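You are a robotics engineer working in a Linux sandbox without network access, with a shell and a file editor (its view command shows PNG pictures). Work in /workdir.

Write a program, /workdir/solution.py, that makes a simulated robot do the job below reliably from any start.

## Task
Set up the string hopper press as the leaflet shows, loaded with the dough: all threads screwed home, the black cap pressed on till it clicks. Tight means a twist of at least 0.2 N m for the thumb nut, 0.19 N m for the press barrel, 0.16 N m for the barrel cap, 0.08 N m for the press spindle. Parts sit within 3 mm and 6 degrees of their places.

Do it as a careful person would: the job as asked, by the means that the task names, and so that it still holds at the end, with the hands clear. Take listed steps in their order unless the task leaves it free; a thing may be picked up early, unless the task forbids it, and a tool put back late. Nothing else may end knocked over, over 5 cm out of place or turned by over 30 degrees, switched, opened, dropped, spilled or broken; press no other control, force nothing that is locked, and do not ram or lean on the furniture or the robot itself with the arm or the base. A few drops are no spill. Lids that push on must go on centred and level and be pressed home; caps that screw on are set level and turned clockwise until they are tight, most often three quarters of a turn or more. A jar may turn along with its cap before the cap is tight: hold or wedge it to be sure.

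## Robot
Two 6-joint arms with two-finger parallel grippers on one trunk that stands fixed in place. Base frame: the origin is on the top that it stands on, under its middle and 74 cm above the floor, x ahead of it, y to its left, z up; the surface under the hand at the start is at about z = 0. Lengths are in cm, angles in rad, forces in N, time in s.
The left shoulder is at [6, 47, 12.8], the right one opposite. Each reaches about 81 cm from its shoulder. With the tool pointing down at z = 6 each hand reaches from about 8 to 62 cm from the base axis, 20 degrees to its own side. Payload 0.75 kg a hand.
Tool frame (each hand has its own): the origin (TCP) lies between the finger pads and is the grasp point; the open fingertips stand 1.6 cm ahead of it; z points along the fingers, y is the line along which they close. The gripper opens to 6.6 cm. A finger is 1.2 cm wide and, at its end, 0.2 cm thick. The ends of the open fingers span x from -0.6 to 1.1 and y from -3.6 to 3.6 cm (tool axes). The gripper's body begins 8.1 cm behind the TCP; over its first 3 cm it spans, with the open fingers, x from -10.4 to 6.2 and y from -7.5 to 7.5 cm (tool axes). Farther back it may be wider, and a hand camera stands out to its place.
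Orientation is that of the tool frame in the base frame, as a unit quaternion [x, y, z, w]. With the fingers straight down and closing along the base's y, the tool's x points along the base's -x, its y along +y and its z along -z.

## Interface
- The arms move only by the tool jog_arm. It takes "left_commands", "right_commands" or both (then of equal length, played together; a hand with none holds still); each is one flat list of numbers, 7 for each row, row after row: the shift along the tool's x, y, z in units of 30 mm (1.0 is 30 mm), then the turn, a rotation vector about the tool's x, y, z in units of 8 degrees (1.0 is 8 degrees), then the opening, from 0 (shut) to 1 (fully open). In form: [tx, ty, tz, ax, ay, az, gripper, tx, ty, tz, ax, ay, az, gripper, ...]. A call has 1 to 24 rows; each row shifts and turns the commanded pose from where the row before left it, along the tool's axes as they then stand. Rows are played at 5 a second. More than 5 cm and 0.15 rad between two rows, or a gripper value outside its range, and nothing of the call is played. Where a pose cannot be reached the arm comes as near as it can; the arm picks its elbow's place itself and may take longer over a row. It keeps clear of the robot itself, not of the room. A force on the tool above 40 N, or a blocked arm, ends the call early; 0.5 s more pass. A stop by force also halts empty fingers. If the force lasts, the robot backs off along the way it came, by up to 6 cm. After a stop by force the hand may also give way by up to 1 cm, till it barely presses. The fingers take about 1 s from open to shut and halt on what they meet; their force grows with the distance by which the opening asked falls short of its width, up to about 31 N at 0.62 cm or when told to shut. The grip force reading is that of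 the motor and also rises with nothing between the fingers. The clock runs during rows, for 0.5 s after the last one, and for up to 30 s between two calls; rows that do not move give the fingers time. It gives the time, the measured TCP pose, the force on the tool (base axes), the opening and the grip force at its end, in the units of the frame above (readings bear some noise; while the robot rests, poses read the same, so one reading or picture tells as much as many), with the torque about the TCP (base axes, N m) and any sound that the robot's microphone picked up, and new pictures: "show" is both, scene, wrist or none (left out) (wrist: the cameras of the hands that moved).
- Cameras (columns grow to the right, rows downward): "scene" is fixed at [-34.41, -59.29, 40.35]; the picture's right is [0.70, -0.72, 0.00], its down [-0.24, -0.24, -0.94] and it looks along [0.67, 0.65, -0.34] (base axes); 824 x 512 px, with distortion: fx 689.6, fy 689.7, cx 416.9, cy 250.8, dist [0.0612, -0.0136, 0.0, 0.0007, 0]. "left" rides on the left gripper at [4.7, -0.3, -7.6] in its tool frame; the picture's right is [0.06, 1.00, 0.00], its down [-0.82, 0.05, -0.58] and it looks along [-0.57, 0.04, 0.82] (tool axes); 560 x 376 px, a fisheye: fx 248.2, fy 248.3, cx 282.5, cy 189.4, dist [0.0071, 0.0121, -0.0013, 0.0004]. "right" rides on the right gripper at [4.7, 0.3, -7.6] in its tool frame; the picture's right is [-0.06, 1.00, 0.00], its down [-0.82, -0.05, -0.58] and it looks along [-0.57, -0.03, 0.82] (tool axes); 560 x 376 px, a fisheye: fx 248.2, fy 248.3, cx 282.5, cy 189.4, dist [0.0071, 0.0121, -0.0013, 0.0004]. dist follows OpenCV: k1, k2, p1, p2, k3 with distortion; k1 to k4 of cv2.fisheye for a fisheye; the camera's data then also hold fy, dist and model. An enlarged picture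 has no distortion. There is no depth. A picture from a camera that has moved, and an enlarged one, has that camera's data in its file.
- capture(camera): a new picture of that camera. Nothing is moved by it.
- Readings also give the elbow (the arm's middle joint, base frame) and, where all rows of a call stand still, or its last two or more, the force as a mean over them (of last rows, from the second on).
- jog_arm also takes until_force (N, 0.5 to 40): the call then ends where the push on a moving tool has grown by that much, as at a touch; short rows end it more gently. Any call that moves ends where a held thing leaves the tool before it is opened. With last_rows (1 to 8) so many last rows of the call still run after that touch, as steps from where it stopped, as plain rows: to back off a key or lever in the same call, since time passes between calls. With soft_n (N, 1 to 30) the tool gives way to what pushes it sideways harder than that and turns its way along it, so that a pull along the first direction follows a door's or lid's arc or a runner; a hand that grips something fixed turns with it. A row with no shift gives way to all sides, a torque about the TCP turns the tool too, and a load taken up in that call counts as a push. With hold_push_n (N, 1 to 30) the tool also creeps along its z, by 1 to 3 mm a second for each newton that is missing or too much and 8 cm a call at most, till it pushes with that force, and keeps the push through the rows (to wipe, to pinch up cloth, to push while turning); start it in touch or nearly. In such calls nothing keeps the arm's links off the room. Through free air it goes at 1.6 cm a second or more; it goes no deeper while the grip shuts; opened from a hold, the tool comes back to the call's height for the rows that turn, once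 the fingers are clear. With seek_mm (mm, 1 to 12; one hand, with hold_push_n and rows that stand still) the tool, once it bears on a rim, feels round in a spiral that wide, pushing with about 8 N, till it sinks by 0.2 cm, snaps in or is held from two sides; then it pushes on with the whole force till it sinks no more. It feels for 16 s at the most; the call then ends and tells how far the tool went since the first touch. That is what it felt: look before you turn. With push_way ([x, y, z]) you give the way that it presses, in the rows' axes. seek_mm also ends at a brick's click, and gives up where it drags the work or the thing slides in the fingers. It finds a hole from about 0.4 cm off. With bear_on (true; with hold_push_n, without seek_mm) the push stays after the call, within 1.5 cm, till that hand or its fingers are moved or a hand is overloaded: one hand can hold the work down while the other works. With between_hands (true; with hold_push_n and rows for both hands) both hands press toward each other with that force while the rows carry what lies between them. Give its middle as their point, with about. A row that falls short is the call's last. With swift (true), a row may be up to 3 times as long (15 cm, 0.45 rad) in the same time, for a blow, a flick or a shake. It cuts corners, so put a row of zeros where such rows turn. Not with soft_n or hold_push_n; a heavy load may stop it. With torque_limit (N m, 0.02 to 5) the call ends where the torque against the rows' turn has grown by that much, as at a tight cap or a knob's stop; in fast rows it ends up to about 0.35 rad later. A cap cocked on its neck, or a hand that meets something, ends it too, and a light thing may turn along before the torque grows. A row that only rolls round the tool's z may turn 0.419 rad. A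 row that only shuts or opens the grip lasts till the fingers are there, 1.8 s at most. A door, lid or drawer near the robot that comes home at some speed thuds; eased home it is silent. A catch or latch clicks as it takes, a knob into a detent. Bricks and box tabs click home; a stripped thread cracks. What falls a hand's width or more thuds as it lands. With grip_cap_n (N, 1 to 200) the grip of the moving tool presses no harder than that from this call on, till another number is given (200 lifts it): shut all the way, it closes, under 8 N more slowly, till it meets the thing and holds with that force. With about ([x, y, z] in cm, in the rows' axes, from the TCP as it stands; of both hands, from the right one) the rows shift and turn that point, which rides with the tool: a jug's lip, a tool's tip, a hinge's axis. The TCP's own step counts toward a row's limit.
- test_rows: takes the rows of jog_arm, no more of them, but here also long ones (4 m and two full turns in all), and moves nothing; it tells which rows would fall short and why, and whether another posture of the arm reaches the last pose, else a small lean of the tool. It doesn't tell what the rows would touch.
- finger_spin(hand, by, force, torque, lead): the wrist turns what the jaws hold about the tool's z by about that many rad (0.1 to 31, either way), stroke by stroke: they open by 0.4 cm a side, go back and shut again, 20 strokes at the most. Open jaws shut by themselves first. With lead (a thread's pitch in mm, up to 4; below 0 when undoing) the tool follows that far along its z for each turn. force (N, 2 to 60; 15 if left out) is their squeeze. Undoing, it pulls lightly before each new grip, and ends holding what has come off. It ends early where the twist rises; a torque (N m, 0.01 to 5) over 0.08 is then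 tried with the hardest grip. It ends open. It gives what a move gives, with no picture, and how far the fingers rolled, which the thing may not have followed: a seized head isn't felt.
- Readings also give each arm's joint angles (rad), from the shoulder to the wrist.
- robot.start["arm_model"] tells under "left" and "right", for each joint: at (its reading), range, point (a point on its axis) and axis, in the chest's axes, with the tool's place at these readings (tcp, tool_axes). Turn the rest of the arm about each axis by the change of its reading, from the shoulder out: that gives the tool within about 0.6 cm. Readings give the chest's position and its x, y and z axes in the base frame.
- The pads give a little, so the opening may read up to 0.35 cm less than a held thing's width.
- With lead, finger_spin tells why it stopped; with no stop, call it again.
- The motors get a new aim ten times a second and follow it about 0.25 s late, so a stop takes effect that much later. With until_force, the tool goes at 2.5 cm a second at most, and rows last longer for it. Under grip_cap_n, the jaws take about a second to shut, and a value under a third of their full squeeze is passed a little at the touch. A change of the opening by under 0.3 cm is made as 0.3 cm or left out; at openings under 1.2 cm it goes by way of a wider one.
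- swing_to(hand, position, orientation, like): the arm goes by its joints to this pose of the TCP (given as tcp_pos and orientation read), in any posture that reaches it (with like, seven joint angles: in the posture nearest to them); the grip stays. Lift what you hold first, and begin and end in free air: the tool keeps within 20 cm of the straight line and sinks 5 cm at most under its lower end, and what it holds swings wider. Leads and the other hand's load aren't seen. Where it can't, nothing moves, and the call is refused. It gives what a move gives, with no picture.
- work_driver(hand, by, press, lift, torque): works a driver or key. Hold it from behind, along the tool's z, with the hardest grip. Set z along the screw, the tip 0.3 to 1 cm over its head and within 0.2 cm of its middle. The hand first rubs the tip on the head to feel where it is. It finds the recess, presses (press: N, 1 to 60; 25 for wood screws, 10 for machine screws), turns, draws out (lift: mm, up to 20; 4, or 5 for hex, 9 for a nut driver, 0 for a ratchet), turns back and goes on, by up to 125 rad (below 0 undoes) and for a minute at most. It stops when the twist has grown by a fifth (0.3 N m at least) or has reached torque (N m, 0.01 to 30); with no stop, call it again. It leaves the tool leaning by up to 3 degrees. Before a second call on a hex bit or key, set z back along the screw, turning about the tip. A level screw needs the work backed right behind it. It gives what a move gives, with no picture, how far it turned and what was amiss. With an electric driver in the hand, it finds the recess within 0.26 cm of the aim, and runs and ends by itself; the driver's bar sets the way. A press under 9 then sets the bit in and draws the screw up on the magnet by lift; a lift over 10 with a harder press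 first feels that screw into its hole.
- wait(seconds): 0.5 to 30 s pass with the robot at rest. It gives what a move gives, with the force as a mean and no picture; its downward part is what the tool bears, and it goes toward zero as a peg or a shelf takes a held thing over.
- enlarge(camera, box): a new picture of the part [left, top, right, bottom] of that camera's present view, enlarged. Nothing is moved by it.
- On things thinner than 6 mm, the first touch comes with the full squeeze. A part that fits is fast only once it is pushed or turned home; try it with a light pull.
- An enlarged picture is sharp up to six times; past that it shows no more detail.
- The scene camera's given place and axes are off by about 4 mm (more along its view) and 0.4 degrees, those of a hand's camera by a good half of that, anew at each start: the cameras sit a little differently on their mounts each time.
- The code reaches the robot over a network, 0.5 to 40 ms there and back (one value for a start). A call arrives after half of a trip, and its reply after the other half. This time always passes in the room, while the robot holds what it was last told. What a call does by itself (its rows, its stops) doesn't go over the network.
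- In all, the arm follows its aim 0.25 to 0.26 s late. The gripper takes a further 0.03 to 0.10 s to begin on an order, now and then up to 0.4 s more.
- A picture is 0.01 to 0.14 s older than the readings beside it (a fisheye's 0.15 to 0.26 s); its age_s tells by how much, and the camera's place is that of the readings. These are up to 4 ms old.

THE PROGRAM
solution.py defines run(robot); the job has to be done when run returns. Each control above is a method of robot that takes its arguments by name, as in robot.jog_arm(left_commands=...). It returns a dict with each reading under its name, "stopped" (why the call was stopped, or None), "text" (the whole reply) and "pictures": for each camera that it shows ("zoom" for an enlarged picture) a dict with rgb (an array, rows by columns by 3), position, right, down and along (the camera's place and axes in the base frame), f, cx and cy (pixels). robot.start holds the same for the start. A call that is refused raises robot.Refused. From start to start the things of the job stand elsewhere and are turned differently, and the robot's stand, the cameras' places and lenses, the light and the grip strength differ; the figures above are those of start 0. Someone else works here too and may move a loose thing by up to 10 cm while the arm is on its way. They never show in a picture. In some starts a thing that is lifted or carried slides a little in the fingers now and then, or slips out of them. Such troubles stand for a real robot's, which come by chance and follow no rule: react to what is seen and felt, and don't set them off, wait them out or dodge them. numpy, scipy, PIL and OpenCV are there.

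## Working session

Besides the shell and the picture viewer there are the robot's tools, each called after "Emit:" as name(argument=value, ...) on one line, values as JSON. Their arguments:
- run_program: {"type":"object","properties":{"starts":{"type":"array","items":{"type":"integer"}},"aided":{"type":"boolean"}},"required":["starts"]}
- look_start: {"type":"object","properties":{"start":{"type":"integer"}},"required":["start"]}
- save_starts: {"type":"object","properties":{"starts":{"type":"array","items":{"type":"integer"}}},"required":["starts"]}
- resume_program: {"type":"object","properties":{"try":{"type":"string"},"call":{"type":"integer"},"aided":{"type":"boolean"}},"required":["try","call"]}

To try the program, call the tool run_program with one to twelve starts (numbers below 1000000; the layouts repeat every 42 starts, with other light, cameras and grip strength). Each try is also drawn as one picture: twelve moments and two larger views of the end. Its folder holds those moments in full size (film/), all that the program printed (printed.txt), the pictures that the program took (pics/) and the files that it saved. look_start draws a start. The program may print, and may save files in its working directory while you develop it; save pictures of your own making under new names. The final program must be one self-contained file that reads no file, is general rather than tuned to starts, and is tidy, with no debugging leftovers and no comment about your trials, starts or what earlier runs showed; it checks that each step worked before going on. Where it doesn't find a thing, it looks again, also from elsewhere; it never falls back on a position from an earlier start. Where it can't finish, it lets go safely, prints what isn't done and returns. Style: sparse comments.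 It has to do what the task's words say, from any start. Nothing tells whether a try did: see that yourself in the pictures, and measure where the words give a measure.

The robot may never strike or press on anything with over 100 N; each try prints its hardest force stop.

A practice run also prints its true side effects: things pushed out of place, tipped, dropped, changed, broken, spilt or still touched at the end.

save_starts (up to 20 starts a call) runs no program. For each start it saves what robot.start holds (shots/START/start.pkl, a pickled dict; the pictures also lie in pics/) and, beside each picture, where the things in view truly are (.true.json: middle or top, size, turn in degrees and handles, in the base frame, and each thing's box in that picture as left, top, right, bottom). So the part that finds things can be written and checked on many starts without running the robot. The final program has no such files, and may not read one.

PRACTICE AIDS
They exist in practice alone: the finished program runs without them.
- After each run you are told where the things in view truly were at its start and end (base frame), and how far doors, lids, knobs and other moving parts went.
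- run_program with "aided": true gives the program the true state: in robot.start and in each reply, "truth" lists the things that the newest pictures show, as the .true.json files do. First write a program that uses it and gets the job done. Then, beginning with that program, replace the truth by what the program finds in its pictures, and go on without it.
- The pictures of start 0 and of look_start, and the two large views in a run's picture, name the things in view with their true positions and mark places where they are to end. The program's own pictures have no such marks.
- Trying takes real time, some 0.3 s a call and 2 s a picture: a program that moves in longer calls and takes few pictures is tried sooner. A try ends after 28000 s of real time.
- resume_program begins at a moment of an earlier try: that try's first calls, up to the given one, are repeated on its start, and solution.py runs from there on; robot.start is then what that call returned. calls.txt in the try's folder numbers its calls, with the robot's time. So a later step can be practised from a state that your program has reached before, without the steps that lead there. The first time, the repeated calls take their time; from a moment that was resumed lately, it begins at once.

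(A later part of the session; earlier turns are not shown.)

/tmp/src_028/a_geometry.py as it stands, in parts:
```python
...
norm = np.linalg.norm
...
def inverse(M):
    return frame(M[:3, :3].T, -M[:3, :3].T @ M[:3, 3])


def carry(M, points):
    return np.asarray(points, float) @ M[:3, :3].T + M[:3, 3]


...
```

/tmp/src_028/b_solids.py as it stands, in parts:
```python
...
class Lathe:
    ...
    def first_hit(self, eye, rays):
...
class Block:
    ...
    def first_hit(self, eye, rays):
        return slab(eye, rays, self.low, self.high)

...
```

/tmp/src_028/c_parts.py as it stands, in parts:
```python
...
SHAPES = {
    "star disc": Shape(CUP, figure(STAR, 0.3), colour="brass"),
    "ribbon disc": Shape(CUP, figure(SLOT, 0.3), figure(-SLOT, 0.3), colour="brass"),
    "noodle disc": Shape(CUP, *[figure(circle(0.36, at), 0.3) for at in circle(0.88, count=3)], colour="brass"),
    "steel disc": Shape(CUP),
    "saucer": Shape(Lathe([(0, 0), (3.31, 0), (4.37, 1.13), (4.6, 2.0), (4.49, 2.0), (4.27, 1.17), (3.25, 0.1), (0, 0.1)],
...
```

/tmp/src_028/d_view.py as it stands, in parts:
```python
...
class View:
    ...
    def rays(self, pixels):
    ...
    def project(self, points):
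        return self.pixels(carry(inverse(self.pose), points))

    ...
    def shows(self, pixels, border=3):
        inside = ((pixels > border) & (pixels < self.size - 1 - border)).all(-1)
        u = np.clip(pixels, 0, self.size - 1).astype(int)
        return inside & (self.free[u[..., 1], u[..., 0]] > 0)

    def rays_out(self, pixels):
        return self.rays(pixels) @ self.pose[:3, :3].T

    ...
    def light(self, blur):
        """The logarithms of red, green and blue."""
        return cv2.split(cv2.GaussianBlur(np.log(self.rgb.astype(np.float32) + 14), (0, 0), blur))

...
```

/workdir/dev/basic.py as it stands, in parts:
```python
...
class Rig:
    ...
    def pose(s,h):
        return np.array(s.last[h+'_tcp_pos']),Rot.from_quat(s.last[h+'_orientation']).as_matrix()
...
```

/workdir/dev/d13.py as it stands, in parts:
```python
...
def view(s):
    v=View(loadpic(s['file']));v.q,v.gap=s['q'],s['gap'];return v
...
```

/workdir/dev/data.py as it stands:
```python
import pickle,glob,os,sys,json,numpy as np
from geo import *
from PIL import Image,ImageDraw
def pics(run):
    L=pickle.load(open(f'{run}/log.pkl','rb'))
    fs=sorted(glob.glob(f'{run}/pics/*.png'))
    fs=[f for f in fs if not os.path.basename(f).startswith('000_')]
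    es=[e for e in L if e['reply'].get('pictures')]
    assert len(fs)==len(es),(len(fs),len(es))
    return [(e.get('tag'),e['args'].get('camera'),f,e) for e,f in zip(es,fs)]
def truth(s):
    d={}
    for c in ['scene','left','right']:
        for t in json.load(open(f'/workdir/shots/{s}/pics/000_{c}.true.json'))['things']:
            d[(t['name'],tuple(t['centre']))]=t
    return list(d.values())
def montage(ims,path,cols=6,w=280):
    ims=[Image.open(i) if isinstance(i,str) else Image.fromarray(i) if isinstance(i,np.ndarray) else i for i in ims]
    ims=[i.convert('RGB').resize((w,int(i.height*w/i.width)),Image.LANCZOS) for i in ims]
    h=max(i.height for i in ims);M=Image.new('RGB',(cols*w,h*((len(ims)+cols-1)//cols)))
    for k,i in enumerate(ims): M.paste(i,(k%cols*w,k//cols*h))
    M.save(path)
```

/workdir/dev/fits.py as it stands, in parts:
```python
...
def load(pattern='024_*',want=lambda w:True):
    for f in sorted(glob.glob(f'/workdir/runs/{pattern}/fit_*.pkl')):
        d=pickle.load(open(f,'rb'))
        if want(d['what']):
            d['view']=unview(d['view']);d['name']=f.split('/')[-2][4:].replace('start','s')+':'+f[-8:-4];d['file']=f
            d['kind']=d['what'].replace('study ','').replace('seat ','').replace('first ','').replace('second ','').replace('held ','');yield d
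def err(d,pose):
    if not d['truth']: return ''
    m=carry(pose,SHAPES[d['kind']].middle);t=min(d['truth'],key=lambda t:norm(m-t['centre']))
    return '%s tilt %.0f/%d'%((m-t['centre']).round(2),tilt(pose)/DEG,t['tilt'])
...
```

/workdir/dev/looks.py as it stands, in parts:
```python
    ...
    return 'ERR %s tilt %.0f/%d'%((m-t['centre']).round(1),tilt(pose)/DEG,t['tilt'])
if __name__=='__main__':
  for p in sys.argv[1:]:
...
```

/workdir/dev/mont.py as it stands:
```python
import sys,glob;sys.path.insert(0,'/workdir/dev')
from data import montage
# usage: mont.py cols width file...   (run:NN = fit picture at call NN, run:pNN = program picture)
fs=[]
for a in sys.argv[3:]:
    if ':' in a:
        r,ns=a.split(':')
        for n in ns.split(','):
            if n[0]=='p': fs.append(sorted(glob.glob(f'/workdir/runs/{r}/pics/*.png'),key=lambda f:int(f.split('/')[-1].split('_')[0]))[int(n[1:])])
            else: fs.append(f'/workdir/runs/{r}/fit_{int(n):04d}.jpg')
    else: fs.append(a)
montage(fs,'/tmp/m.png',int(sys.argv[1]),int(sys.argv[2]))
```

```bash
cd /workdir && sed -n 192,256p runs/030_start27/log.txt | cut -c1-170 | grep -v -E "station|mate|verify|seat (star|ribbon|noodle)"; python dev/mont.py 3 500 030_start27:1385,1462,1512,1795,1849,2160; sed -n '/^class Fit/,$p' src/d_view.py
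```

```text
 2034 #1969 down l off [ 0.25 -0.22 -0.16] [-0.4 -0.1 -0.1] gap 3.90 sq 18.1 F [ 1.  3. 11.]
 2050 #1981 study steel disc l 0.61 n320 [ 0.13 -0.11  0.13] [-119.4    1.5   -0.8] ERR [0.24 0.11 0.  ] tilt 90/90
 2062 #1992 steel disc l 0.73 n398 [ 0.19  0.1  -0.06] [-0.  -0.1  0.6] ERR [ 0.44  0.2  -0.06] tilt 90/90
 2072 #2001 settled l off [ 0.06 -0.06 -0.07] [-0.2  0.  -0.1] gap 5.28 sq 0.1 F [ 1. -2. -6.]
 2073 #2002 rested l off [ 0.04 -0.09 -0.1 ] [-0.2  0.2 -0.1] gap 5.28 sq 0.1 F [ 0.  1. -1.]
 2074 #2003 grip l off [ 0.1  -0.13 -0.08] [-0.3  0.1 -0.1] gap 3.90 sq 18.0 F [-0.  2. -0.]
 2077 #2006 held steel disc l 0.81 n359 [ 0.09  0.   -0.07] [ 0.  -0.3  0.1] 
 2077 #2006 held steel disc l 0.81 n359 [ 0.09  0.   -0.07] [ 0.  -0.3  0.1] 
 2083 #2022 held steel disc l 0.82 n355 [ 0. -0. -0.] [-0.   0.3 -0. ] 
 2083 #2022 held steel disc l 0.82 n355 [ 0. -0. -0.] [-0.   0.3 -0. ] 
 2086 #2023 >>>>> DROP steel disc over at [19.33  2.31  9.73] base [16.59  1.46]
 2089 #2026 >>>>> NOW [([19.1, 2.2, 8.6], 6)]
 2089 #2026 TROUBLE left the tool (on purpose)
 2089 #2027 not held: gap 0.0
 2102 #2037 study steel disc l 0.63 n413 [-0.1  -0.14  0.45] [ 0.9  5.9 73. ] ERR [ 0.24 -0.    0.06] tilt 6/6
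 2126 #2083 ===== ribbon disc
 2126 #2083 SAVED ribbon disc tests 259 cpu 93 rss 367
 2126 #2085 ===== noodle disc
 2126 #2085 SAVED noodle disc tests 259 cpu 93 rss 367
 2155 #2109 ===== steel disc
 2155 #2109 SAVED steel disc tests 267 cpu 96 rss 369
 2166 #2115 seat steel disc l 0.75 n478 [-0.14 -0.1   0.19] [-2.4  5.  -0. ] ERR [0.23 0.04 0.02] tilt 6/6
 2171 #2119 seat steel disc l 0.63 n405 [-0.14 -0.1   0.16] [-3.1  4.5 -0. ] ERR [ 0.26 -0.   -0.01] tilt 6/6
 2177 #2123 seat steel disc l 0.81 n362 [-0.13 -0.09  0.19] [-2.6  5.1 -0. ] ERR [ 0.23 -0.01  0.04] tilt 6/6
class Fit:
    def __init__(self, pose, score=0.0, count=0, information=None, stray=0.0):
        self.pose, self.score, self.count, self.stray = pose, score, count, stray
        self.information = np.zeros((6, 6)) if information is None else information

    def merit(self):
        return (self.score - 0.1 - 0.004 * min(self.stray, 20)) * np.sqrt(self.count)


def belief(pose, place, angle, axes=None):
    """Information matrix for a frame known to within `place` cm and `angle` rad along its own axes."""
    R = pose[:3, :3] if axes is None else axes
    information = np.zeros((6, 6))
    information[:3, :3] = R @ np.diag(np.ones(3) / np.square(place)) @ R.T
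    information[3:, 3:] = R @ np.diag(np.ones(3) / np.square(angle)) @ R.T
    return information


def refine(views, shape, pose, prior, slack=6.0, others=None, anchor=None, spacing=5.0, finest=0.9):
    """Pulls a shape's edges onto those of the pictures, from `slack` pixels off."""
    anchor = pose if anchor is None else anchor
    sigma, result = max(slack, finest), Fit(pose)
    for last in range(2):
        while True:
            blur = 2.0 if sigma > 4.5 else 1.0
            found = []
            for view in views:
                points, pixels, normals, colour, _ = outline(view, shape, pose, spacing, others)
                if len(points):
                    found.append((sensitivity(view, points, normals, pose[:3, 3]),
                                  *peaks(view, pixels, normals, colour, 2.5 * sigma + 2, blur)))
            if sum(len(f[0]) for f in found) < 12:
                return Fit(pose)
            J, offsets, strength = [np.concatenate(column) for column in zip(*found)]
            step, off = np.zeros(6), difference(pose, anchor)
            trust = min(0.25, 60 / len(J)) / sigma ** 2
            for _ in range(6):
                miss = offsets - (J @ step)[:, None]
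                like = strength * np.exp(-0.5 * (miss / sigma) ** 2)
                share = like / (like.sum(1, keepdims=True) + 0.25)
                information = (J.T * share.sum(1)) @ J * trust
                step += np.linalg.solve(information + prior, J.T @ (share * miss).sum(1) * trust - prior @ (off + step))
            pose = stepped(pose, step)
            result = Fit(pose, float(like.max(1).mean()), len(J), information, (off + step) @ prior @ (off + step))
            if sigma <= finest:
                break
            sigma = max(finest, sigma * 0.6)
    return result


def search(view, shape, poses, reach, others=None, stride=3, keep=3, spacing=7.0):
    """Slides each guess over the picture by up to `reach` pixels and returns the best ones."""
    maps = view.responses(1.0 if stride < 4 else 2.0, stride + 1 - stride % 2 + 2)
    pad = int(reach) + stride
    padded = np.pad(maps, ((0, 0), (pad, pad), (pad, pad)))
    width, area = padded.shape[2], padded[0].size
    steps = np.arange(-(int(reach) // stride), int(reach) // stride + 1) * stride
    du, dv = (g.ravel() for g in np.meshgrid(steps, steps))
    found = []
    for pose in poses:
        _, pixels, normals, colour, _ = outline(view, shape, pose, spacing, others)
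        count = len(pixels)
        if count < 12:
            continue
        if count > 240:
            some = np.linspace(0, count - 1, 240).astype(int)
            pixels, normals = pixels[some], normals[some]
        way = np.round(np.arctan2(normals[:, 1], normals[:, 0]) / (np.pi / 8)).astype(int) % 8
        u, v = np.round(pixels + pad).astype(int).T
        score = padded.take((way * area + v * width + u)[:, None] + (dv * width + du)).mean(0)
        score -= 0.04 * (du ** 2 + dv ** 2) / max(reach, 1) ** 2
        k, middle = score.argmax(), pixels.mean(0)
        slide = view.pose @ frame(swing(view.rays(middle), view.rays(middle + [du[k], dv[k]]))) @ inverse(view.pose)
        found.append((Fit(slide @ pose, float(score[k]), count), pose))
    return sorted(found, key=lambda f: -f[0].score * f[0].count ** 0.3)[:keep]


def match(views, shape, guesses, place, angle, others=None, axes=None, keep=3):
    """The best fit of a shape that lies about `place` cm and `angle` rad from one of the guesses."""
    view, best = views[-1], Fit(guesses[0])
    if np.max(place) < 0.7:
        best = refine(views, shape, guesses[0], belief(guesses[0], place, angle, axes), 4.0, others)
    scale = view.f[0] / norm(carry(guesses[0], shape.middle) - view.pose[:3, 3])
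    reach = min(2.5 * np.max(place) * scale + 3, 150)
    stride = 2 if reach < 20 else 3 if reach < 45 else 5
    for start, guess in search(view, shape, guesses, reach, others, stride, keep):
        fit = refine(views, shape, start.pose, belief(guess, place, angle, axes), stride + 2.5, others, guess)
        best = max(best, fit, key=Fit.merit)
    return best


def polish(views, shape, fit, guess, place, angle, others=None):
    """Jolts a middling fit, which may have caught on neighbouring edges, in search of a better one near it."""
    prior = belief(guess, place, angle)
    for _ in range(3):
        first, R = fit, swing(Z, unit(carry(fit.pose, shape.middle) - views[-1].pose[:3, 3]))
        jolts = [(0.6 * R[:, 2], 0 * Z), (0 * Z, 0.5 * fit.pose[:3, 2])]
        jolts += [jolt for side in R.T[:2] for jolt in ((0.2 * side, 0 * Z), (0 * Z, 0.2 * side))]
        for by, vector in jolts:
            for sign in (1, -1) if fit.score < 0.62 else ():
                start = moved(turned(fit.pose, sign * vector, shape.middle), sign * by)
                other = refine(views, shape, start, prior, 4.0, others, guess)
                fit = other if other.merit() > 1.02 * fit.merit() else fit
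        if fit is first:
            break
    return fit
```

View /tmp/m.png

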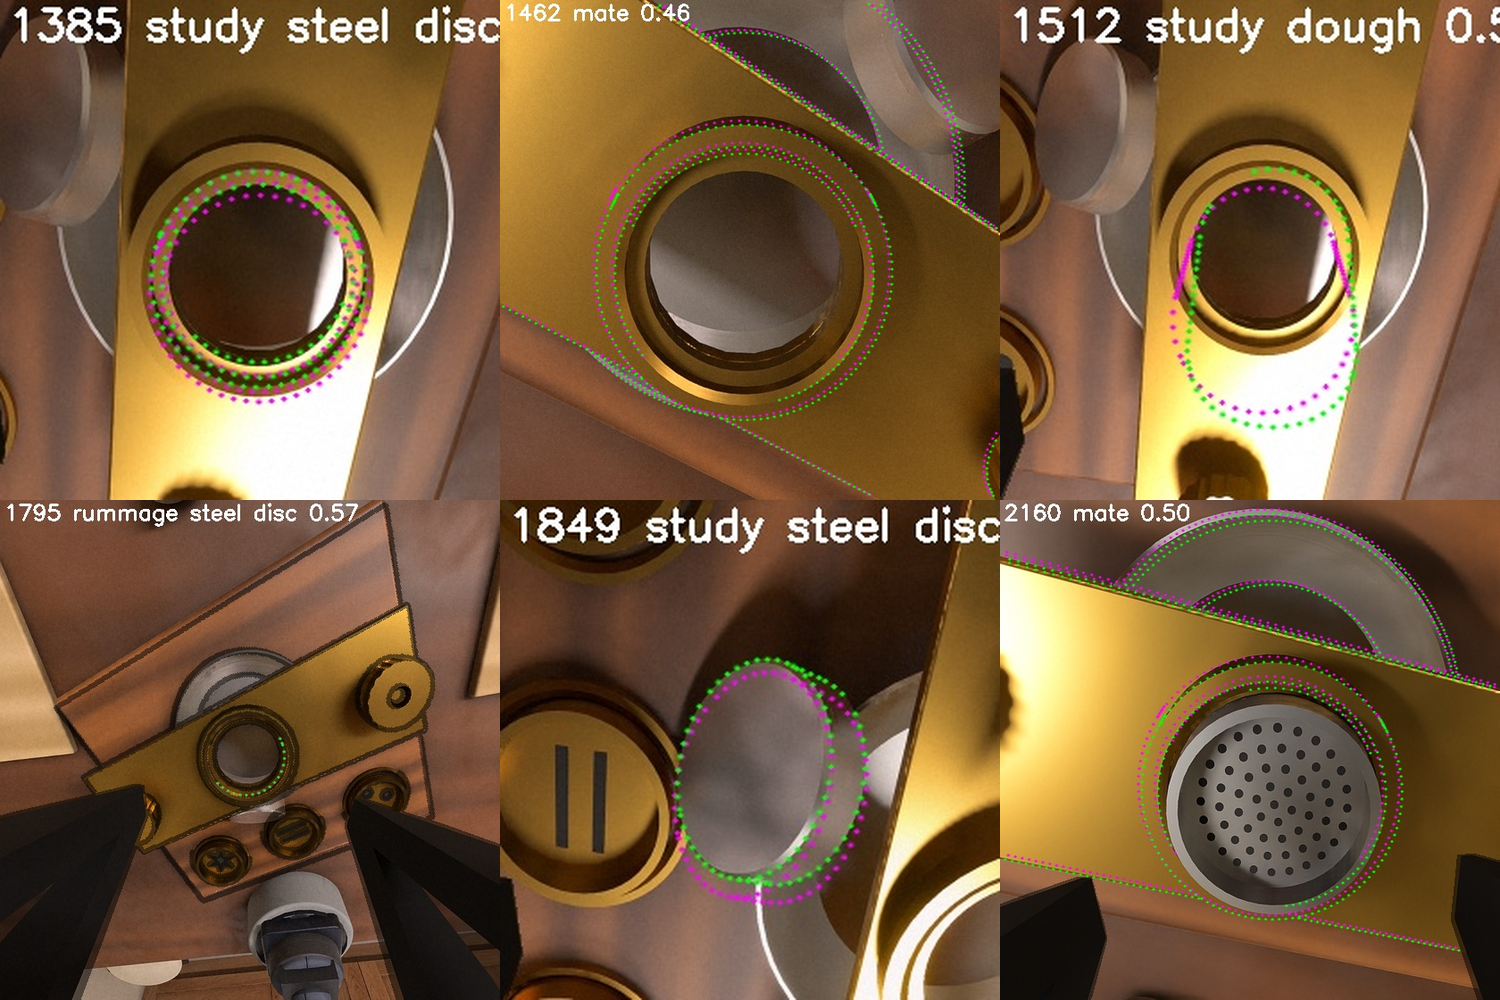

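```bash
cd /workdir && for d in runs/0[12]* runs/03*; do echo -n "$(basename $d):$(ls $d/fit_*.pkl 2>/dev/null | wc -l) "; done; echo; df -h /workdir | tail -1; cat dev/fits.py | head -40; sed -n '1,/^class Fit/p' src/d_view.py
```

```text
010_start0:0 010_start5:0 010_start8:0 011_start8:0 012_start12:0 012_start17:0 012_start2:0 012_start3:0 012_start7:0 012_start8:0 013_start17:0 013_start2:0 013_start3:0 013_start7:0 013_start8:0 014_start13:0 014_start2:0 014_start3:0 015_start3:0 016_start13:0 016_start2:0 016_start3:0 017_start2:0 018_start2:0 019_start2:0 020_start2:0 021_start13:0 021_start2:0 021_start3:0 022_start13:0 022_start3:0 022_start8:0 023_start0:0 023_start1:0 023_start11:0 023_start12:0 023_start15:0 023_start4:0 023_start5:0 023_start9:0 024_start0:131 024_start1:82 024_start11:89 024_start15:9 024_start5:15 024_start9:51 025_start0:0 025_start1:0 025_start2:0 026_start15:0 027_start1:52 027_start12:131 027_start15:117 027_start20:113 027_start21:123 027_start4:131 027_start5:126 027_start9:131 028_start1:127 028_start20:135 028_start22:138 028_start23:124 028_start24:142 028_start25:127 028_start26:124 028_start27:78 029_start27:0 030_start27:100 
/dev/vda        252G   13G   69G  16% /
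from lib import *
def unview(d):
    v=View.__new__(View);v.__dict__.update(d);return v
def load(pattern='024_*',want=lambda w:True):
    for f in sorted(glob.glob(f'/workdir/runs/{pattern}/fit_*.pkl')):
        d=pickle.load(open(f,'rb'))
        if want(d['what']):
            d['view']=unview(d['view']);d['name']=f.split('/')[-2][4:].replace('start','s')+':'+f[-8:-4];d['file']=f
            d['kind']=d['what'].replace('study ','').replace('seat ','').replace('first ','').replace('second ','').replace('held ','');yield d
def err(d,pose):
    if not d['truth']: return ''
    m=carry(pose,SHAPES[d['kind']].middle);t=min(d['truth'],key=lambda t:norm(m-t['centre']))
    return '%s tilt %.0f/%d'%((m-t['centre']).round(2),tilt(pose)/DEG,t['tilt'])
def score(views,shape,pose,others=None):
    return refine(views,shape,pose,belief(pose,1e-3,1e-4),.9,others)


# ---------------------------------------------------------------- pictures

class View:
    """One picture; `pose` is the camera's frame in the base frame."""

    def __init__(self, picture):
        self.rgb = picture["rgb"]
        self.pose = frame(orthonormal(np.array([picture[k] for k in ("right", "down", "along")]).T),
                          picture["position"])
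        self.f = np.array([picture["f"], picture.get("fy", picture["f"])])
        self.centre = np.array([picture["cx"], picture["cy"]])
        self.fisheye = np.array(picture["dist"][:4]) if picture.get("model") == "fisheye" else None
        self.size = np.array(self.rgb.shape[1::-1])
        self.free = np.ones(self.rgb.shape[:2], np.uint8)

    @lru_cache(32)
    def reduced(self, factor):
        small = copy.copy(self)
        small.size, small.f, small.centre = self.size // factor, self.f / factor, (self.centre + 0.5) / factor - 0.5
        small.rgb, small.free = (cv2.resize(m[:small.size[1] * factor, :small.size[0] * factor], small.size,
                                            interpolation=cv2.INTER_AREA) for m in (self.rgb, self.free))
        return small

    def bulge(self, angle):
        return 1 + np.polyval(np.r_[self.fisheye[::-1], 0], angle ** 2)

    def pixels(self, points):
        """Points in the camera's axes to pixels."""
        if self.fisheye is None:
            return points[..., :2] / np.maximum(points[..., 2:], 1e-3) * self.f + self.centre
        r = norm(points[..., :2], axis=-1, keepdims=True) + 1e-9
        angle = np.arctan2(r, points[..., 2:])
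        return points[..., :2] / r * angle * self.bulge(angle) * self.f + self.centre

    def rays(self, pixels):
        flat = (np.asarray(pixels, float) - self.centre) / self.f
        if self.fisheye is None:
            return unit(np.concatenate([flat, np.ones_like(flat[..., :1])], -1))
        angle = r = norm(flat, axis=-1, keepdims=True) + 1e-9
        for _ in range(6):
            angle = r / self.bulge(angle)
        return np.concatenate([flat / r * np.sin(angle), np.cos(angle)], -1)

    def project(self, points):
        return self.pixels(carry(inverse(self.pose), points))

    def ground(self, pixels, z):
        rays, eye = self.rays_out(pixels), self.pose[:3, 3]
        return eye + rays * ((z - eye[2]) / np.minimum(rays[..., 2], -1e-3))[..., None]

    def shows(self, pixels, border=3):
        inside = ((pixels > border) & (pixels < self.size - 1 - border)).all(-1)
        u = np.clip(pixels, 0, self.size - 1).astype(int)
        return inside & (self.free[u[..., 1], u[..., 0]] > 0)

    def rays_out(self, pixels):
        return self.rays(pixels) @ self.pose[:3, :3].T

    @lru_cache(6)
    def light(self, blur):
        """The logarithms of red, green and blue."""
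        return cv2.split(cv2.GaussianBlur(np.log(self.rgb.astype(np.float32) + 14), (0, 0), blur))

    def sample(self, picture, points):
        """A picture's values at a grid of points, and where they are seen."""
        pixels = self.project(points).astype(np.float32)
        return cv2.remap(picture, pixels, None, cv2.INTER_LINEAR), self.shows(pixels)

    @lru_cache(16)
    def tensor(self, blur):
        """Colour structure tensor (xx, xy, yy) in units of the picture's usual grain."""
        r, g, b = self.light(blur)
        light = cv2.merge([(r + g + b) / 3, (r - b) * 0.8, (r + b) * 0.6 - g * 1.2])
        gx, gy = (cv2.Sobel(light, cv2.CV_32F, *d, scale=blur / 8) for d in ((1, 0), (0, 1)))
        J = cv2.merge([cv2.transform(m, np.ones((1, 3))) for m in (gx * gx, gx * gy, gy * gy)])
        usual = np.median((J[::4, ::4, 0] + J[::4, ::4, 2])[self.rgb[::4, ::4].max(2) > 40], overwrite_input=True)
        return J / np.float32(np.clip(np.nan_to_num(usual) * 9, 0.012 ** 2, 0.03 ** 2))

    @lru_cache(16)
    def tint(self, colour, blur):
        r, g, b = self.light(blur)
        return {"brass": g - b + 1.5 * np.maximum(g - 5.2, 0), "steel": b - r, "red": r - g, "white": b, "black": -r}[colour]

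    @lru_cache(4)
    def responses(self, blur, spread):
        """Edge strength across each of eight directions, thickened by `spread` pixels."""
        J, maps = self.tensor(blur), []
        for a in np.arange(8) * np.pi / 8:
            c, s = np.cos(2 * a), np.sin(2 * a)
            lead = np.maximum(cv2.transform(J, np.array([[1.25 * c - 0.25, 2.5 * s, -1.25 * c - 0.25]])), 0)
            m = cv2.dilate(lead / (lead + 1), np.ones((spread, spread), np.uint8))
            m = cv2.GaussianBlur(m, (0, 0), spread / 3)
            maps.append(np.where(self.free > 0, m - 0.6 * cv2.blur(m, (8 * spread, 8 * spread)), 0))
        return np.array(maps, np.float32)


def outline(view, shape, pose, spacing, others=None):
    """Visible edges of a shape: points, pixels, outward normals, and the colour inside its contour."""
    local = inverse(pose) @ view.pose
    eye = local[:3, 3]
    p, t, colour, tag = shape.edges(eye, spacing * norm(eye - shape.middle) / view.f[0])
    back = inverse(local)
    pixels = view.pixels(carry(back, p))
    along = view.pixels(carry(back, p + 0.01 * t)) - pixels
    points = carry(pose, p)
    keep = view.shows(pixels)
    if others is not None and keep.any():
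        behind = others.first_hit(view.pose[:3, 3], points - view.pose[:3, 3])
        keep &= behind > 0.995
        colour = np.where(np.isinf(behind), colour, 0)
    return points[keep], pixels[keep], unit(along[keep, ::-1] * [-1, 1]), colour[keep], tag[keep]


def peaks(view, pixels, normals, colour, reach, blur):
    """Edge peaks along each normal: their offsets in pixels and their strengths from 0 to 1."""
    steps = np.arange(-reach, reach + 0.1, 0.5 * blur)
    at = (pixels[:, None] + steps[:, None] * normals[:, None]).astype(np.float32)
    J = cv2.remap(view.tensor(blur), at, None, cv2.INTER_LINEAR)
    nx, ny = normals[:, :1], normals[:, 1:]
    across = J[..., 0] * nx * nx + 2 * J[..., 1] * nx * ny + J[..., 2] * ny * ny
    lead = np.maximum(across - 5 * (J[..., 0] + J[..., 2] - across), 0)[:, 1:-1]
    e = np.sqrt(np.maximum(across, 0))
    a, b, c = e[:, :-2], e[:, 1:-1], e[:, 2:]
    top = (b > a) & (b >= c) & view.shows(at[:, 1:-1], 1)
    offsets = steps[1:-1] + 0.25 * blur * np.where(top, (a - c) / np.minimum(a - 2 * b + c, -1e-9), 0)
    strength = np.where(top, lead / (lead + 1), 0)
    for k in set(colour) - {0}:
        tint = cv2.remap(view.tint(COLOURS[k], blur), at[colour == k], None, cv2.INTER_LINEAR)
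        strength[colour == k] *= np.clip(0.3 + 12 * (tint[:, :-2] - tint[:, 2:]), 0.05, 1)
    best = np.argsort(-strength * np.exp(-0.5 * (offsets / reach) ** 2), 1)[:, :5]
    return np.take_along_axis(offsets, best, 1), np.take_along_axis(strength, best, 1)


def sensitivity(view, points, normals, about):
    """How far each edge point moves along its normal for a shift and a turn about a point."""
    local = carry(inverse(view.pose), points)
    here = view.pixels(local)
    push = np.stack([((view.pixels(local + 1e-3 * axis) - here) * normals).sum(1) for axis in (X, Y, Z)], 1)
    push = push @ view.pose[:3, :3].T * 1e3
    return np.c_[push, cross(points - about, push)]


class Fit:
```

```bash
cd /workdir && cat src/c_parts.py; sed -n '/^class Shape/,$p' src/b_solids.py
```

```text
# ---------------------------------------------------------------- the kit (cm)

PLATE, POST_TOP, STUD_TOP, POST_SPAN = 2.2, 7.0, 9.0, 7.2
AXIS = shift(0, 2.9, 0)
POSTS = [AXIS @ shift(side * POST_SPAN) for side in (-1, 1)]
NESTS = {name: shift(x, -5.7, PLATE) for name, x in (("star disc", -6.6), ("ribbon disc", 0), ("noodle disc", 6.6))}


def ring(r):
    return Lathe([(r, 0), (r + 0.335, 0), (r + 0.335, 0.275), (r + 0.29, 0.275), (r, 0.03)], faint=range(5))


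POST = Lathe([(0, PLATE), (1.29, PLATE), (1.29, 2.5), (0.79, 2.78), (0.79, POST_TOP), (0.36, POST_TOP),
              (0.36, 8.9), (0.3, STUD_TOP), (0, STUD_TOP)], faint=(2, 5, 6))
FITTINGS = ([(ring(2.115), M) for M in NESTS.values()] + [(ring(3.718), AXIS @ shift(z=PLATE))]
            + [(POST, M) for M in POSTS])
BASE = Shape(*FITTINGS, colour="brass")
PLATE_SOLID = Shape(Block((-10.5, -9.4, 0), (10.5, 9.4, PLATE)))


def circle(r, at=(0, 0), count=24):
    a = np.arange(count) * 2 * np.pi / count
    return np.c_[np.cos(a), np.sin(a)] * r + at


def figure(corners, z):
    return Wire(np.c_[corners, np.full(len(corners), z)][np.r_[:len(corners), 0]])


def square(half):
    return half * np.array([(1, 1), (-1, 1), (-1, -1), (1, -1)])


CUP = Lathe([(0, 0), (1.92, 0), (2.0, 0.08), (2.0, 1.08), (1.79, 1.08), (1.79, 0.28), (0, 0.28)], faint=[1])
STAR = circle(1, count=12) * np.tile([[1.17], [0.504]], (6, 1))
SLOT = square(1) * (1.105, 0.135) + (0, 0.4)
SHAPES = {
    "star disc": Shape(CUP, figure(STAR, 0.3), colour="brass"),
    "ribbon disc": Shape(CUP, figure(SLOT, 0.3), figure(-SLOT, 0.3), colour="brass"),
    "noodle disc": Shape(CUP, *[figure(circle(0.36, at), 0.3) for at in circle(0.88, count=3)], colour="brass"),
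    "steel disc": Shape(CUP),
    "saucer": Shape(Lathe([(0, 0), (3.31, 0), (4.37, 1.13), (4.6, 2.0), (4.49, 2.0), (4.27, 1.17), (3.25, 0.1), (0, 0.1)],
                          faint=(2, 5))),
    "bridge": Shape(Block((-8.8, -2.79, 0), (8.8, 2.79, 0.48)),
                    Lathe([(1.74, 0.48), (2.51, 0.48), (2.51, 1.41), (2.2, 1.41), (2.08, 1.29), (2.08, 0.91), (1.74, 0.91)],
                          faint=(0, 4, 5)),
                    *[figure(circle(0.47, (x, 0)), 0.48) for x in (-POST_SPAN, POST_SPAN)], colour="brass"),
    "nut": Shape(Lathe([(0.55, 0), (0.79, 0), (0.79, 0.6), (1.4, 0.6), (1.4, 1.8), (0.416, 1.8), (0.416, 0.13)]),
                 colour="brass"),
    "dough": Shape(Lathe([(0, 0), (1.35, 0), (1.62, 0.15), (1.7, 0.5), (1.7, 4.3), (1.62, 4.65), (1.35, 4.8), (0, 4.8)],
                         faint=range(8)), colour="white"),
    "barrel": Shape(Lathe([(2.59, 0), (2.85, 0), (2.85, 1.41), (2.4, 1.41), (2.4, 8.54), (2.2, 8.54), (2.09, 8.4),
                           (2.09, 1.0), (2.59, 1.0)]), colour="brass"),
    "piston": Shape(Lathe([(0, 0), (1.83, 0), (2.01, 0.19), (2.01, 1.23), (0.7, 1.23), (0.7, 2.83), (0, 2.83)],
                          faint=(1, 2)), colour="brass"),
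    "cap": Shape(Lathe([(2.5, 0), (2.85, 0), (2.85, 1.72), (1.3, 1.72), (1.3, 3.32), (0.93, 3.32), (0.735, 3.12),
                        (0.735, 1.1), (2.5, 1.1)]), colour="brass"),
    "spindle": Shape(Lathe([(0, 0), (0.47, 0), (0.675, 0.2), (0.675, 4.37), (1.38, 4.37), (1.38, 5.77), (0, 5.77)]),
                     Block((-0.48, -0.48, 5.77), (0.48, 0.48, 7.33)),
                     Lathe([(0, 7.33), (0.295, 7.33), (0.295, 8.13), (0.17, 8.28), (0, 8.28)]), colour="brass"),
    "wheel": Shape(Lathe(circle(0.48, (3.62, 0.5), 16)), Lathe([(0, 0), (1.305, 0), (1.305, 1.56), (0, 1.56)]),
                   Block((-3.2, -0.29, 0.26), (3.2, 0.29, 0.68)), Block((-0.29, -3.2, 0.26), (0.29, 3.2, 0.68)),
                   figure(square(0.543), 1.56), colour="red"),
    "black cap": Shape(Lathe([(0.36, 0), (1.0, 0), (1.0, 1.31), (0.7, 1.62), (0, 1.62), (0, 1.1), (0.36, 1.1)]),
                       colour="black"),
}
FOLDS = {"star disc": 6, "ribbon disc": 2, "noodle disc": 3, "bridge": 2, "spindle": 4, "wheel": 4}
class Shape:
    """Several solids, each in a frame of its own."""

    def __init__(self, *pieces, colour=None):
        self.pieces = [(p, np.eye(4), colour) if not isinstance(p, tuple) else (*p, colour)[:3] for p in pieces]
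        corners = np.array([carry(M, np.where(CORNERS, solid.high, solid.low)) for solid, M, _ in self.pieces])
        self.boxes = np.stack([corners.min(1), corners.max(1)], 1)
        self.low, self.high = corners.min((0, 1)), corners.max((0, 1))
        self.corners = np.where(CORNERS, self.high, self.low)
        self.middle, self.radius = (self.low + self.high) / 2, norm(self.high - self.low) / 2

    def placed(self, M):
        return Shape(*[(solid, M @ own, colour) for solid, own, colour in self.pieces])

    def __add__(self, other):
        return Shape(*self.pieces, *other.pieces)

    def first_hit(self, eye, rays):
        best = np.full(len(rays), np.inf)
        for solid, M, _ in self.pieces:
            o, d = (eye - M[:3, 3]) @ M[:3, :3], rays @ M[:3, :3]
            near = np.flatnonzero(slab(o, d, solid.low - 0.01, solid.high + 0.01) < best)
            if len(near):
                best[near] = np.minimum(best[near], solid.first_hit(o, d[near]))
        return best

    def edges(self, eye, step):
        found = []
        for k, (solid, M, colour) in enumerate(self.pieces):
            p, t, n, tag = solid.edges((eye - M[:3, 3]) @ M[:3, :3], step)
            found.append([carry(M, p), t @ M[:3, :3].T, n @ M[:3, :3].T, tag + 100 * k,
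                          np.full(len(p), COLOURS.index(colour))])
        p, t, n, tag, colour = [np.concatenate(column) for column in zip(*found)]
        behind = self.first_hit(eye, p + 0.02 * n - eye)
        t *= np.where((cross(p - eye, t) * n).sum(1) > 0, 1, -1)[:, None]
        seen = behind > 1
        return p[seen], t[seen], np.where(np.isinf(behind), colour, 0)[seen], tag[seen]

    def distance(self, points, within=3.0):
        best = np.full(len(points), within, float)
        low, high = points - best[:, None], points + best[:, None]
        close = ((self.boxes[:, 0] < high.max(0)) & (self.boxes[:, 1] > low.min(0))).all(1)
        for k in np.flatnonzero(close):
            (solid, M, _), box = self.pieces[k], self.boxes[k]
            near = np.flatnonzero((low[:, 2] < box[1, 2]) & (high[:, 0] > box[0, 0]) & (low[:, 0] < box[1, 0])
                                  & (high[:, 1] > box[0, 1]) & (low[:, 1] < box[1, 1]))
            if len(near):
                best[near] = np.minimum(best[near], solid.distance((points[near] - M[:3, 3]) @ M[:3, :3]))
        return best
```

```bash
cd /workdir && cat dev/lib.py | head -20; cat > dev/hue.py <<'EOF'
from fits import *
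import collections
def tints(view,shape,pose,others=None):
    corners=view.project(carry(pose,shape.corners))
    grid=np.stack(np.meshgrid(*np.linspace(corners.min(0),corners.max(0),40).T),-1).reshape(-1,2)
    grid=grid[view.shows(grid)].round().astype(int);eye=view.pose[:3,3];rays=view.rays_out(grid)
    own=shape.first_hit(carry(inverse(pose),eye),rays@pose[:3,:3])
    seen=own<(others.first_hit(eye,rays) if others else np.inf)
    r,g,b=(m[grid[seen,1],grid[seen,0]] for m in view.light(1.0));return r-g,g-b,g
def shares(w,y,g):
    return np.array([((y>0.5)&(w<0.6)&(y>w)).mean(),((w<0.25)&(y<0.3)).mean(),(w>0.6).mean(),(g<3.9).mean(),(g>5.4).mean()])
if __name__=='__main__':
  S=collections.defaultdict(list)
  for d in load('02[478]*',lambda w:not w.startswith(('held','mate','regrip'))):
    k=d['kind']
    if k not in SHAPES or not d['truth']: continue
    m=carry(d['pose'],SHAPES[k].middle)
    if min(norm(m-t['centre']) for t in d['truth'])>1.2: continue
    S[k,d['what'].startswith('seat')].append(shares(*tints(d['view'],SHAPES[k],d['pose'])))
  for k,v in sorted(S.items()):
    v=np.array(v);print('%-22s n%3d'%(k,len(v)),'  '.join('%s %.2f %.2f %.2f'%(n,*np.percentile(v[:,i],[0,50,100])) for i,n in enumerate(['brass','plain','red','dark','glare'])))
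  for d in load('030*',lambda w:not w.startswith(('held','mate','regrip'))):
    k=d['kind'].replace('rummage ','');d['kind']=k
    if k in('steel disc','dough'): print(d['name'],d['what'],shares(*tints(d['view'],SHAPES[k],d['pose'])).round(2),err(d,d['pose']))
EOF
cd dev && time python hue.py
```

```text
import sys,glob,json,pickle,os,time
for _f in sorted(glob.glob('/workdir/src/*.py')): exec(compile(open(_f).read(),_f,'exec'),globals())
from PIL import Image
np.set_printoptions(precision=3,suppress=True,linewidth=200)
from data import pics,truth,montage
def loadpic(path):
    path=path.replace('.png','').replace('.json','')
    d=json.load(open(path+'.json')); d['rgb']=np.array(Image.open(path+'.png').convert('RGB')); return d
def draw(view,items,scale=1,gain=1.0,mask=True):
    im=np.clip(view.rgb*gain,0,255).astype(np.uint8).copy()
    if mask: im[view.free==0]=im[view.free==0]//2+np.array([0,0,60],np.uint8)
    if scale!=1: im=cv2.resize(im,None,fx=scale,fy=scale,interpolation=cv2.INTER_CUBIC)
    cols=[(0,255,0),(0,255,255),(255,0,255),(255,0,0),(60,120,255)]
    for k,it in enumerate(items):
        _,px,nr,co,_=outline(view,it[0],it[1],4.0/scale*1.5,it[2] if len(it)>2 else None)
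        for u in (px+.5)*scale-.5: cv2.circle(im,tuple(int(round(x*16)) for x in u),12,cols[k%5],-1,cv2.LINE_AA,4)
    return im
def label(im,t):
    cv2.putText(im,t,(4,18),cv2.FONT_HERSHEY_SIMPLEX,.6,(0,0,0),3); cv2.putText(im,t,(4,18),cv2.FONT_HERSHEY_SIMPLEX,.6,(255,255,255),1); return im
def readpose(r,h): return frame(Rotation.from_quat(r[h+'_orientation']).as_matrix(),r[h+'_tcp_pos'])
('barrel', False)      n 32 brass 0.56 0.87 0.99  plain 0.00 0.02 0.14  red 0.00 0.00 0.15  dark 0.00 0.00 0.25  glare 0.00 0.06 0.23
('barrel', True)       n 27 brass 0.66 0.79 0.98  plain 0.00 0.09 0.18  red 0.00 0.00 0.01  dark 0.00 0.02 0.13  glare 0.00 0.02 0.08
('black cap', False)   n 32 brass 0.00 0.00 0.00  plain 0.74 0.85 1.00  red 0.00 0.00 0.00  dark 0.00 0.14 0.71  glare 0.00 0.00 0.04
('black cap', True)    n 14 brass 0.00 0.00 0.00  plain 0.51 0.80 0.96  red 0.00 0.07 0.14  dark 0.00 0.13 0.63  glare 0.00 0.00 0.00
('bridge', False)      n 45 brass 0.52 0.85 0.92  plain 0.00 0.07 0.38  red 0.00 0.00 0.01  dark 0.00 0.02 0.06  glare 0.00 0.08 0.42
('bridge', True)       n 20 brass 0.73 0.87 0.90  plain 0.05 0.10 0.20  red 0.00 0.00 0.01  dark 0.00 0.01 0.11  glare 0.02 0.06 0.22
('cap', False)         n 30 brass 0.37 0.89 1.00  plain 0.00 0.04 0.59  red 0.00 0.00 0.01  dark 0.00 0.04 0.08  glare 0.00 0.15 0.70
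('cap', True)          n 21 brass 0.65 0.97 0.98  plain 0.00 0.01 0.29  red 0.00 0.01 0.03  dark 0.00 0.03 0.07  glare 0.00 0.01 0.45
('dough', False)       n 48 brass 0.00 0.00 0.00  plain 0.95 1.00 1.00  red 0.00 0.00 0.01  dark 0.00 0.00 0.01  glare 0.00 0.54 0.85
('dough', True)        n 16 brass 0.00 0.00 0.09  plain 0.90 1.00 1.00  red 0.00 0.00 0.00  dark 0.00 0.00 0.00  glare 0.00 0.49 0.92
('noodle disc', False) n 40 brass 0.63 0.88 0.91  plain 0.06 0.08 0.28  red 0.00 0.00 0.05  dark 0.00 0.06 0.15  glare 0.00 0.00 0.38
('noodle disc', True)  n 20 brass 0.43 0.91 0.91  plain 0.07 0.08 0.51  red 0.00 0.00 0.07  dark 0.00 0.08 0.30  glare 0.00 0.01 0.53
('nut', False)         n 94 brass 0.32 0.94 0.99  plain 0.00 0.00 0.51  red 0.00 0.00 0.10  dark 0.00 0.01 0.40  glare 0.00 0.00 0.67
('nut', True)          n 37 brass 0.49 0.97 0.99  plain 0.00 0.00 0.43  red 0.00 0.02 0.07  dark 0.00 0.05 0.31  glare 0.00 0.00 0.67
('piston', False)      n 30 brass 0.48 0.94 0.99  plain 0.00 0.01 0.46  red 0.00 0.00 0.01  dark 0.00 0.01 0.05  glare 0.00 0.09 0.70
('piston', True)       n 15 brass 0.77 0.98 1.00  plain 0.00 0.00 0.14  red 0.00 0.00 0.02  dark 0.02 0.23 0.35  glare 0.00 0.00 0.28
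('ribbon disc', False) n 54 brass 0.62 0.89 0.93  plain 0.05 0.07 0.28  red 0.00 0.00 0.20  dark 0.00 0.03 0.24  glare 0.00 0.00 0.29
('ribbon disc', True)  n 22 brass 0.57 0.90 0.92  plain 0.06 0.08 0.32  red 0.00 0.00 0.23  dark 0.00 0.09 0.35  glare 0.00 0.03 0.40
('saucer', False)      n 58 brass 0.00 0.00 0.00  plain 0.96 1.00 1.00  red 0.00 0.00 0.00  dark 0.00 0.00 0.00  glare 0.01 0.04 0.45
('saucer', True)       n 36 brass 0.00 0.00 0.00  plain 0.96 1.00 1.00  red 0.00 0.00 0.00  dark 0.00 0.00 0.00  glare 0.01 0.10 0.49
('spindle', False)     n 47 brass 0.65 0.96 1.00  plain 0.00 0.01 0.14  red 0.00 0.00 0.27  dark 0.00 0.00 0.14  glare 0.00 0.00 0.18
('spindle', True)      n 28 brass 0.61 0.98 1.00  plain 0.00 0.00 0.29  red 0.00 0.00 0.18  dark 0.00 0.00 0.20  glare 0.00 0.01 0.41
('star disc', False)   n 44 brass 0.67 0.85 0.90  plain 0.09 0.11 0.22  red 0.00 0.00 0.20  dark 0.00 0.06 0.32  glare 0.00 0.00 0.21
('star disc', True)    n 22 brass 0.56 0.86 0.88  plain 0.08 0.12 0.35  red 0.00 0.00 0.17  dark 0.01 0.10 0.23  glare 0.00 0.00 0.40
('steel disc', False)  n 51 brass 0.00 0.00 0.12  plain 0.79 0.98 1.00  red 0.00 0.00 0.00  dark 0.00 0.00 0.07  glare 0.00 0.05 0.63
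('steel disc', True)   n 29 brass 0.00 0.00 0.12  plain 0.85 0.98 1.00  red 0.00 0.00 0.00  dark 0.00 0.01 0.06  glare 0.00 0.03 0.63
('wheel', False)       n 28 brass 0.00 0.00 0.00  plain 0.00 0.01 0.07  red 0.65 0.90 0.94  dark 0.01 0.10 0.27  glare 0.00 0.00 0.05
('wheel', True)        n 14 brass 0.02 0.03 0.04  plain 0.00 0.01 0.01  red 0.80 0.92 0.95  dark 0.00 0.08 0.15  glare 0.00 0.00 0.01
s27:1354 study steel disc [0.   0.97 0.   0.   0.03] [0.35 0.12 0.07] tilt 0/0
s27:1360 steel disc [0.   0.96 0.   0.01 0.02] [0.37 0.11 0.1 ] tilt 0/0
s27:1385 study steel disc [0.59 0.09 0.   0.37 0.05] [ 5.32 -0.06  4.  ] tilt 0/130
s27:1462 seat steel disc [0.41 0.4  0.   0.13 0.  ] [ 5.23 -0.12  4.12] tilt 2/130
s27:1466 seat steel disc [0.64 0.13 0.   0.19 0.1 ] [5.29 0.03 4.1 ] tilt 2/130
s27:1470 seat steel disc [0.43 0.26 0.   0.05 0.  ] [ 5.47 -0.09  4.07] tilt 2/130
s27:1480 study dough [0.   1.   0.   0.   0.39] [0.37 0.15 0.15] tilt 0/0
s27:1486 dough [0. 1. 0. 0. 0.] [0.43 0.22 0.24] tilt 0/0
s27:1512 study dough [0.42 0.32 0.   0.06 0.36] [-13.19  -1.91   8.46] tilt 20/90
s27:1526 dough [0.61 0.32 0.   0.02 0.01] [-12.86  -2.69   8.31] tilt 28/90
s27:1544 study dough [0.43 0.2  0.   0.26 0.24] [-13.32  -2.04   8.17] tilt 25/90
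s27:1576 dough [0.62 0.31 0.01 0.04 0.  ] [-12.82  -2.61   8.32] tilt 36/90
s27:1624 study dough [0.   0.98 0.   0.   0.45] [0.24 0.03 0.2 ] tilt 90/90
s27:1700 seat steel disc [0.42 0.41 0.   0.09 0.  ] [ 5.25 -0.17  4.1 ] tilt 2/130
s27:1704 seat steel disc [0.63 0.12 0.   0.2  0.1 ] [5.28 0.04 4.09] tilt 2/130
s27:1708 seat steel disc [0.43 0.27 0.   0.08 0.  ] [ 5.45 -0.09  4.09] tilt 1/130
s27:1716 study steel disc [0.39 0.29 0.   0.07 0.  ] [5.29 0.02 3.57] tilt 8/130
s27:1721 steel disc [0.49 0.34 0.   0.08 0.  ] [ 5.39 -0.16  4.09] tilt 0/130
s27:1744 study steel disc [0.6  0.1  0.   0.22 0.07] [ 5.36 -0.03  4.02] tilt 0/130
s27:1751 steel disc [0.44 0.18 0.   0.24 0.  ] [5.46 0.05 4.22] tilt 0/130
s27:1795 rummage steel disc [0.01 0.25 0.   0.   0.  ] [-5.39 -0.94 -0.24] tilt 69/130
s27:1803 study steel disc [0.4  0.39 0.   0.11 0.  ] [ 5.46 -0.11  3.96] tilt 0/130
s27:1809 steel disc [0.44 0.34 0.   0.12 0.  ] [ 5.47 -0.01  4.1 ] tilt 0/130
s27:1826 study steel disc [0.59 0.08 0.   0.12 0.06] [ 5.42 -0.15  4.  ] tilt 0/130
s27:1832 steel disc [0.45 0.32 0.   0.1  0.  ] [ 5.44 -0.06  4.11] tilt 0/130
s27:1849 study steel disc [0.   0.93 0.   0.02 0.  ] [ 0.43 -0.07 -0.07] tilt 130/130
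s27:1951 steel disc [0.   0.96 0.   0.01 0.22] [ 0.36  0.15 -0.17] tilt 130/130
s27:1981 study steel disc [0.   0.54 0.   0.   0.  ] [0.24 0.11 0.  ] tilt 90/90
s27:1992 steel disc [0.   0.64 0.   0.09 0.02] [ 0.44  0.2  -0.06] tilt 90/90
s27:2037 study steel disc [0.01 0.94 0.   0.01 0.01] [ 0.24 -0.    0.06] tilt 6/6
s27:2115 seat steel disc [0.02 0.92 0.   0.04 0.  ] [0.23 0.04 0.02] tilt 6/6
s27:2119 seat steel disc [0.02 0.93 0.   0.02 0.47] [ 0.26 -0.   -0.01] tilt 6/6
s27:2123 seat steel disc [0.   0.98 0.   0.01 0.  ] [ 0.23 -0.01  0.04] tilt 6/6
s27:2131 study steel disc [0.01 0.98 0.   0.01 0.  ] [ 0.21 -0.04  0.08] tilt 6/6
s27:2136 steel disc [0.02 0.96 0.   0.03 0.  ] [0.29 0.11 0.14] tilt 6/6
s27:2160 seat steel disc [0.01 0.96 0.   0.05 0.  ] [0.27 0.04 0.16] tilt 0/0
s27:2169 study dough [0.   0.97 0.   0.02 0.39] [ 0.05 -0.03  0.15] tilt 90/90
s27:2176 dough [0.   0.99 0.   0.01 0.16] [ 0.38 -0.07  0.27] tilt 90/90
s27:2210 seat dough [0.   1.   0.   0.   0.62] [ 0.4  -0.1   0.07] tilt 0/180
s27:2361 seat dough [0.   1.   0.   0.   0.37] [ 0.28 -0.07 -0.03] tilt 0/180
s27:2365 seat dough [0.   0.99 0.   0.   0.58] [ 0.33 -0.11 -0.02] tilt 1/180
s27:2369 seat dough [0.   1.   0.   0.   0.41] [ 0.28 -0.11  0.02] tilt 0/180
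real	0m14.712s
user	0m3.761s
sys	0m2.256s
```

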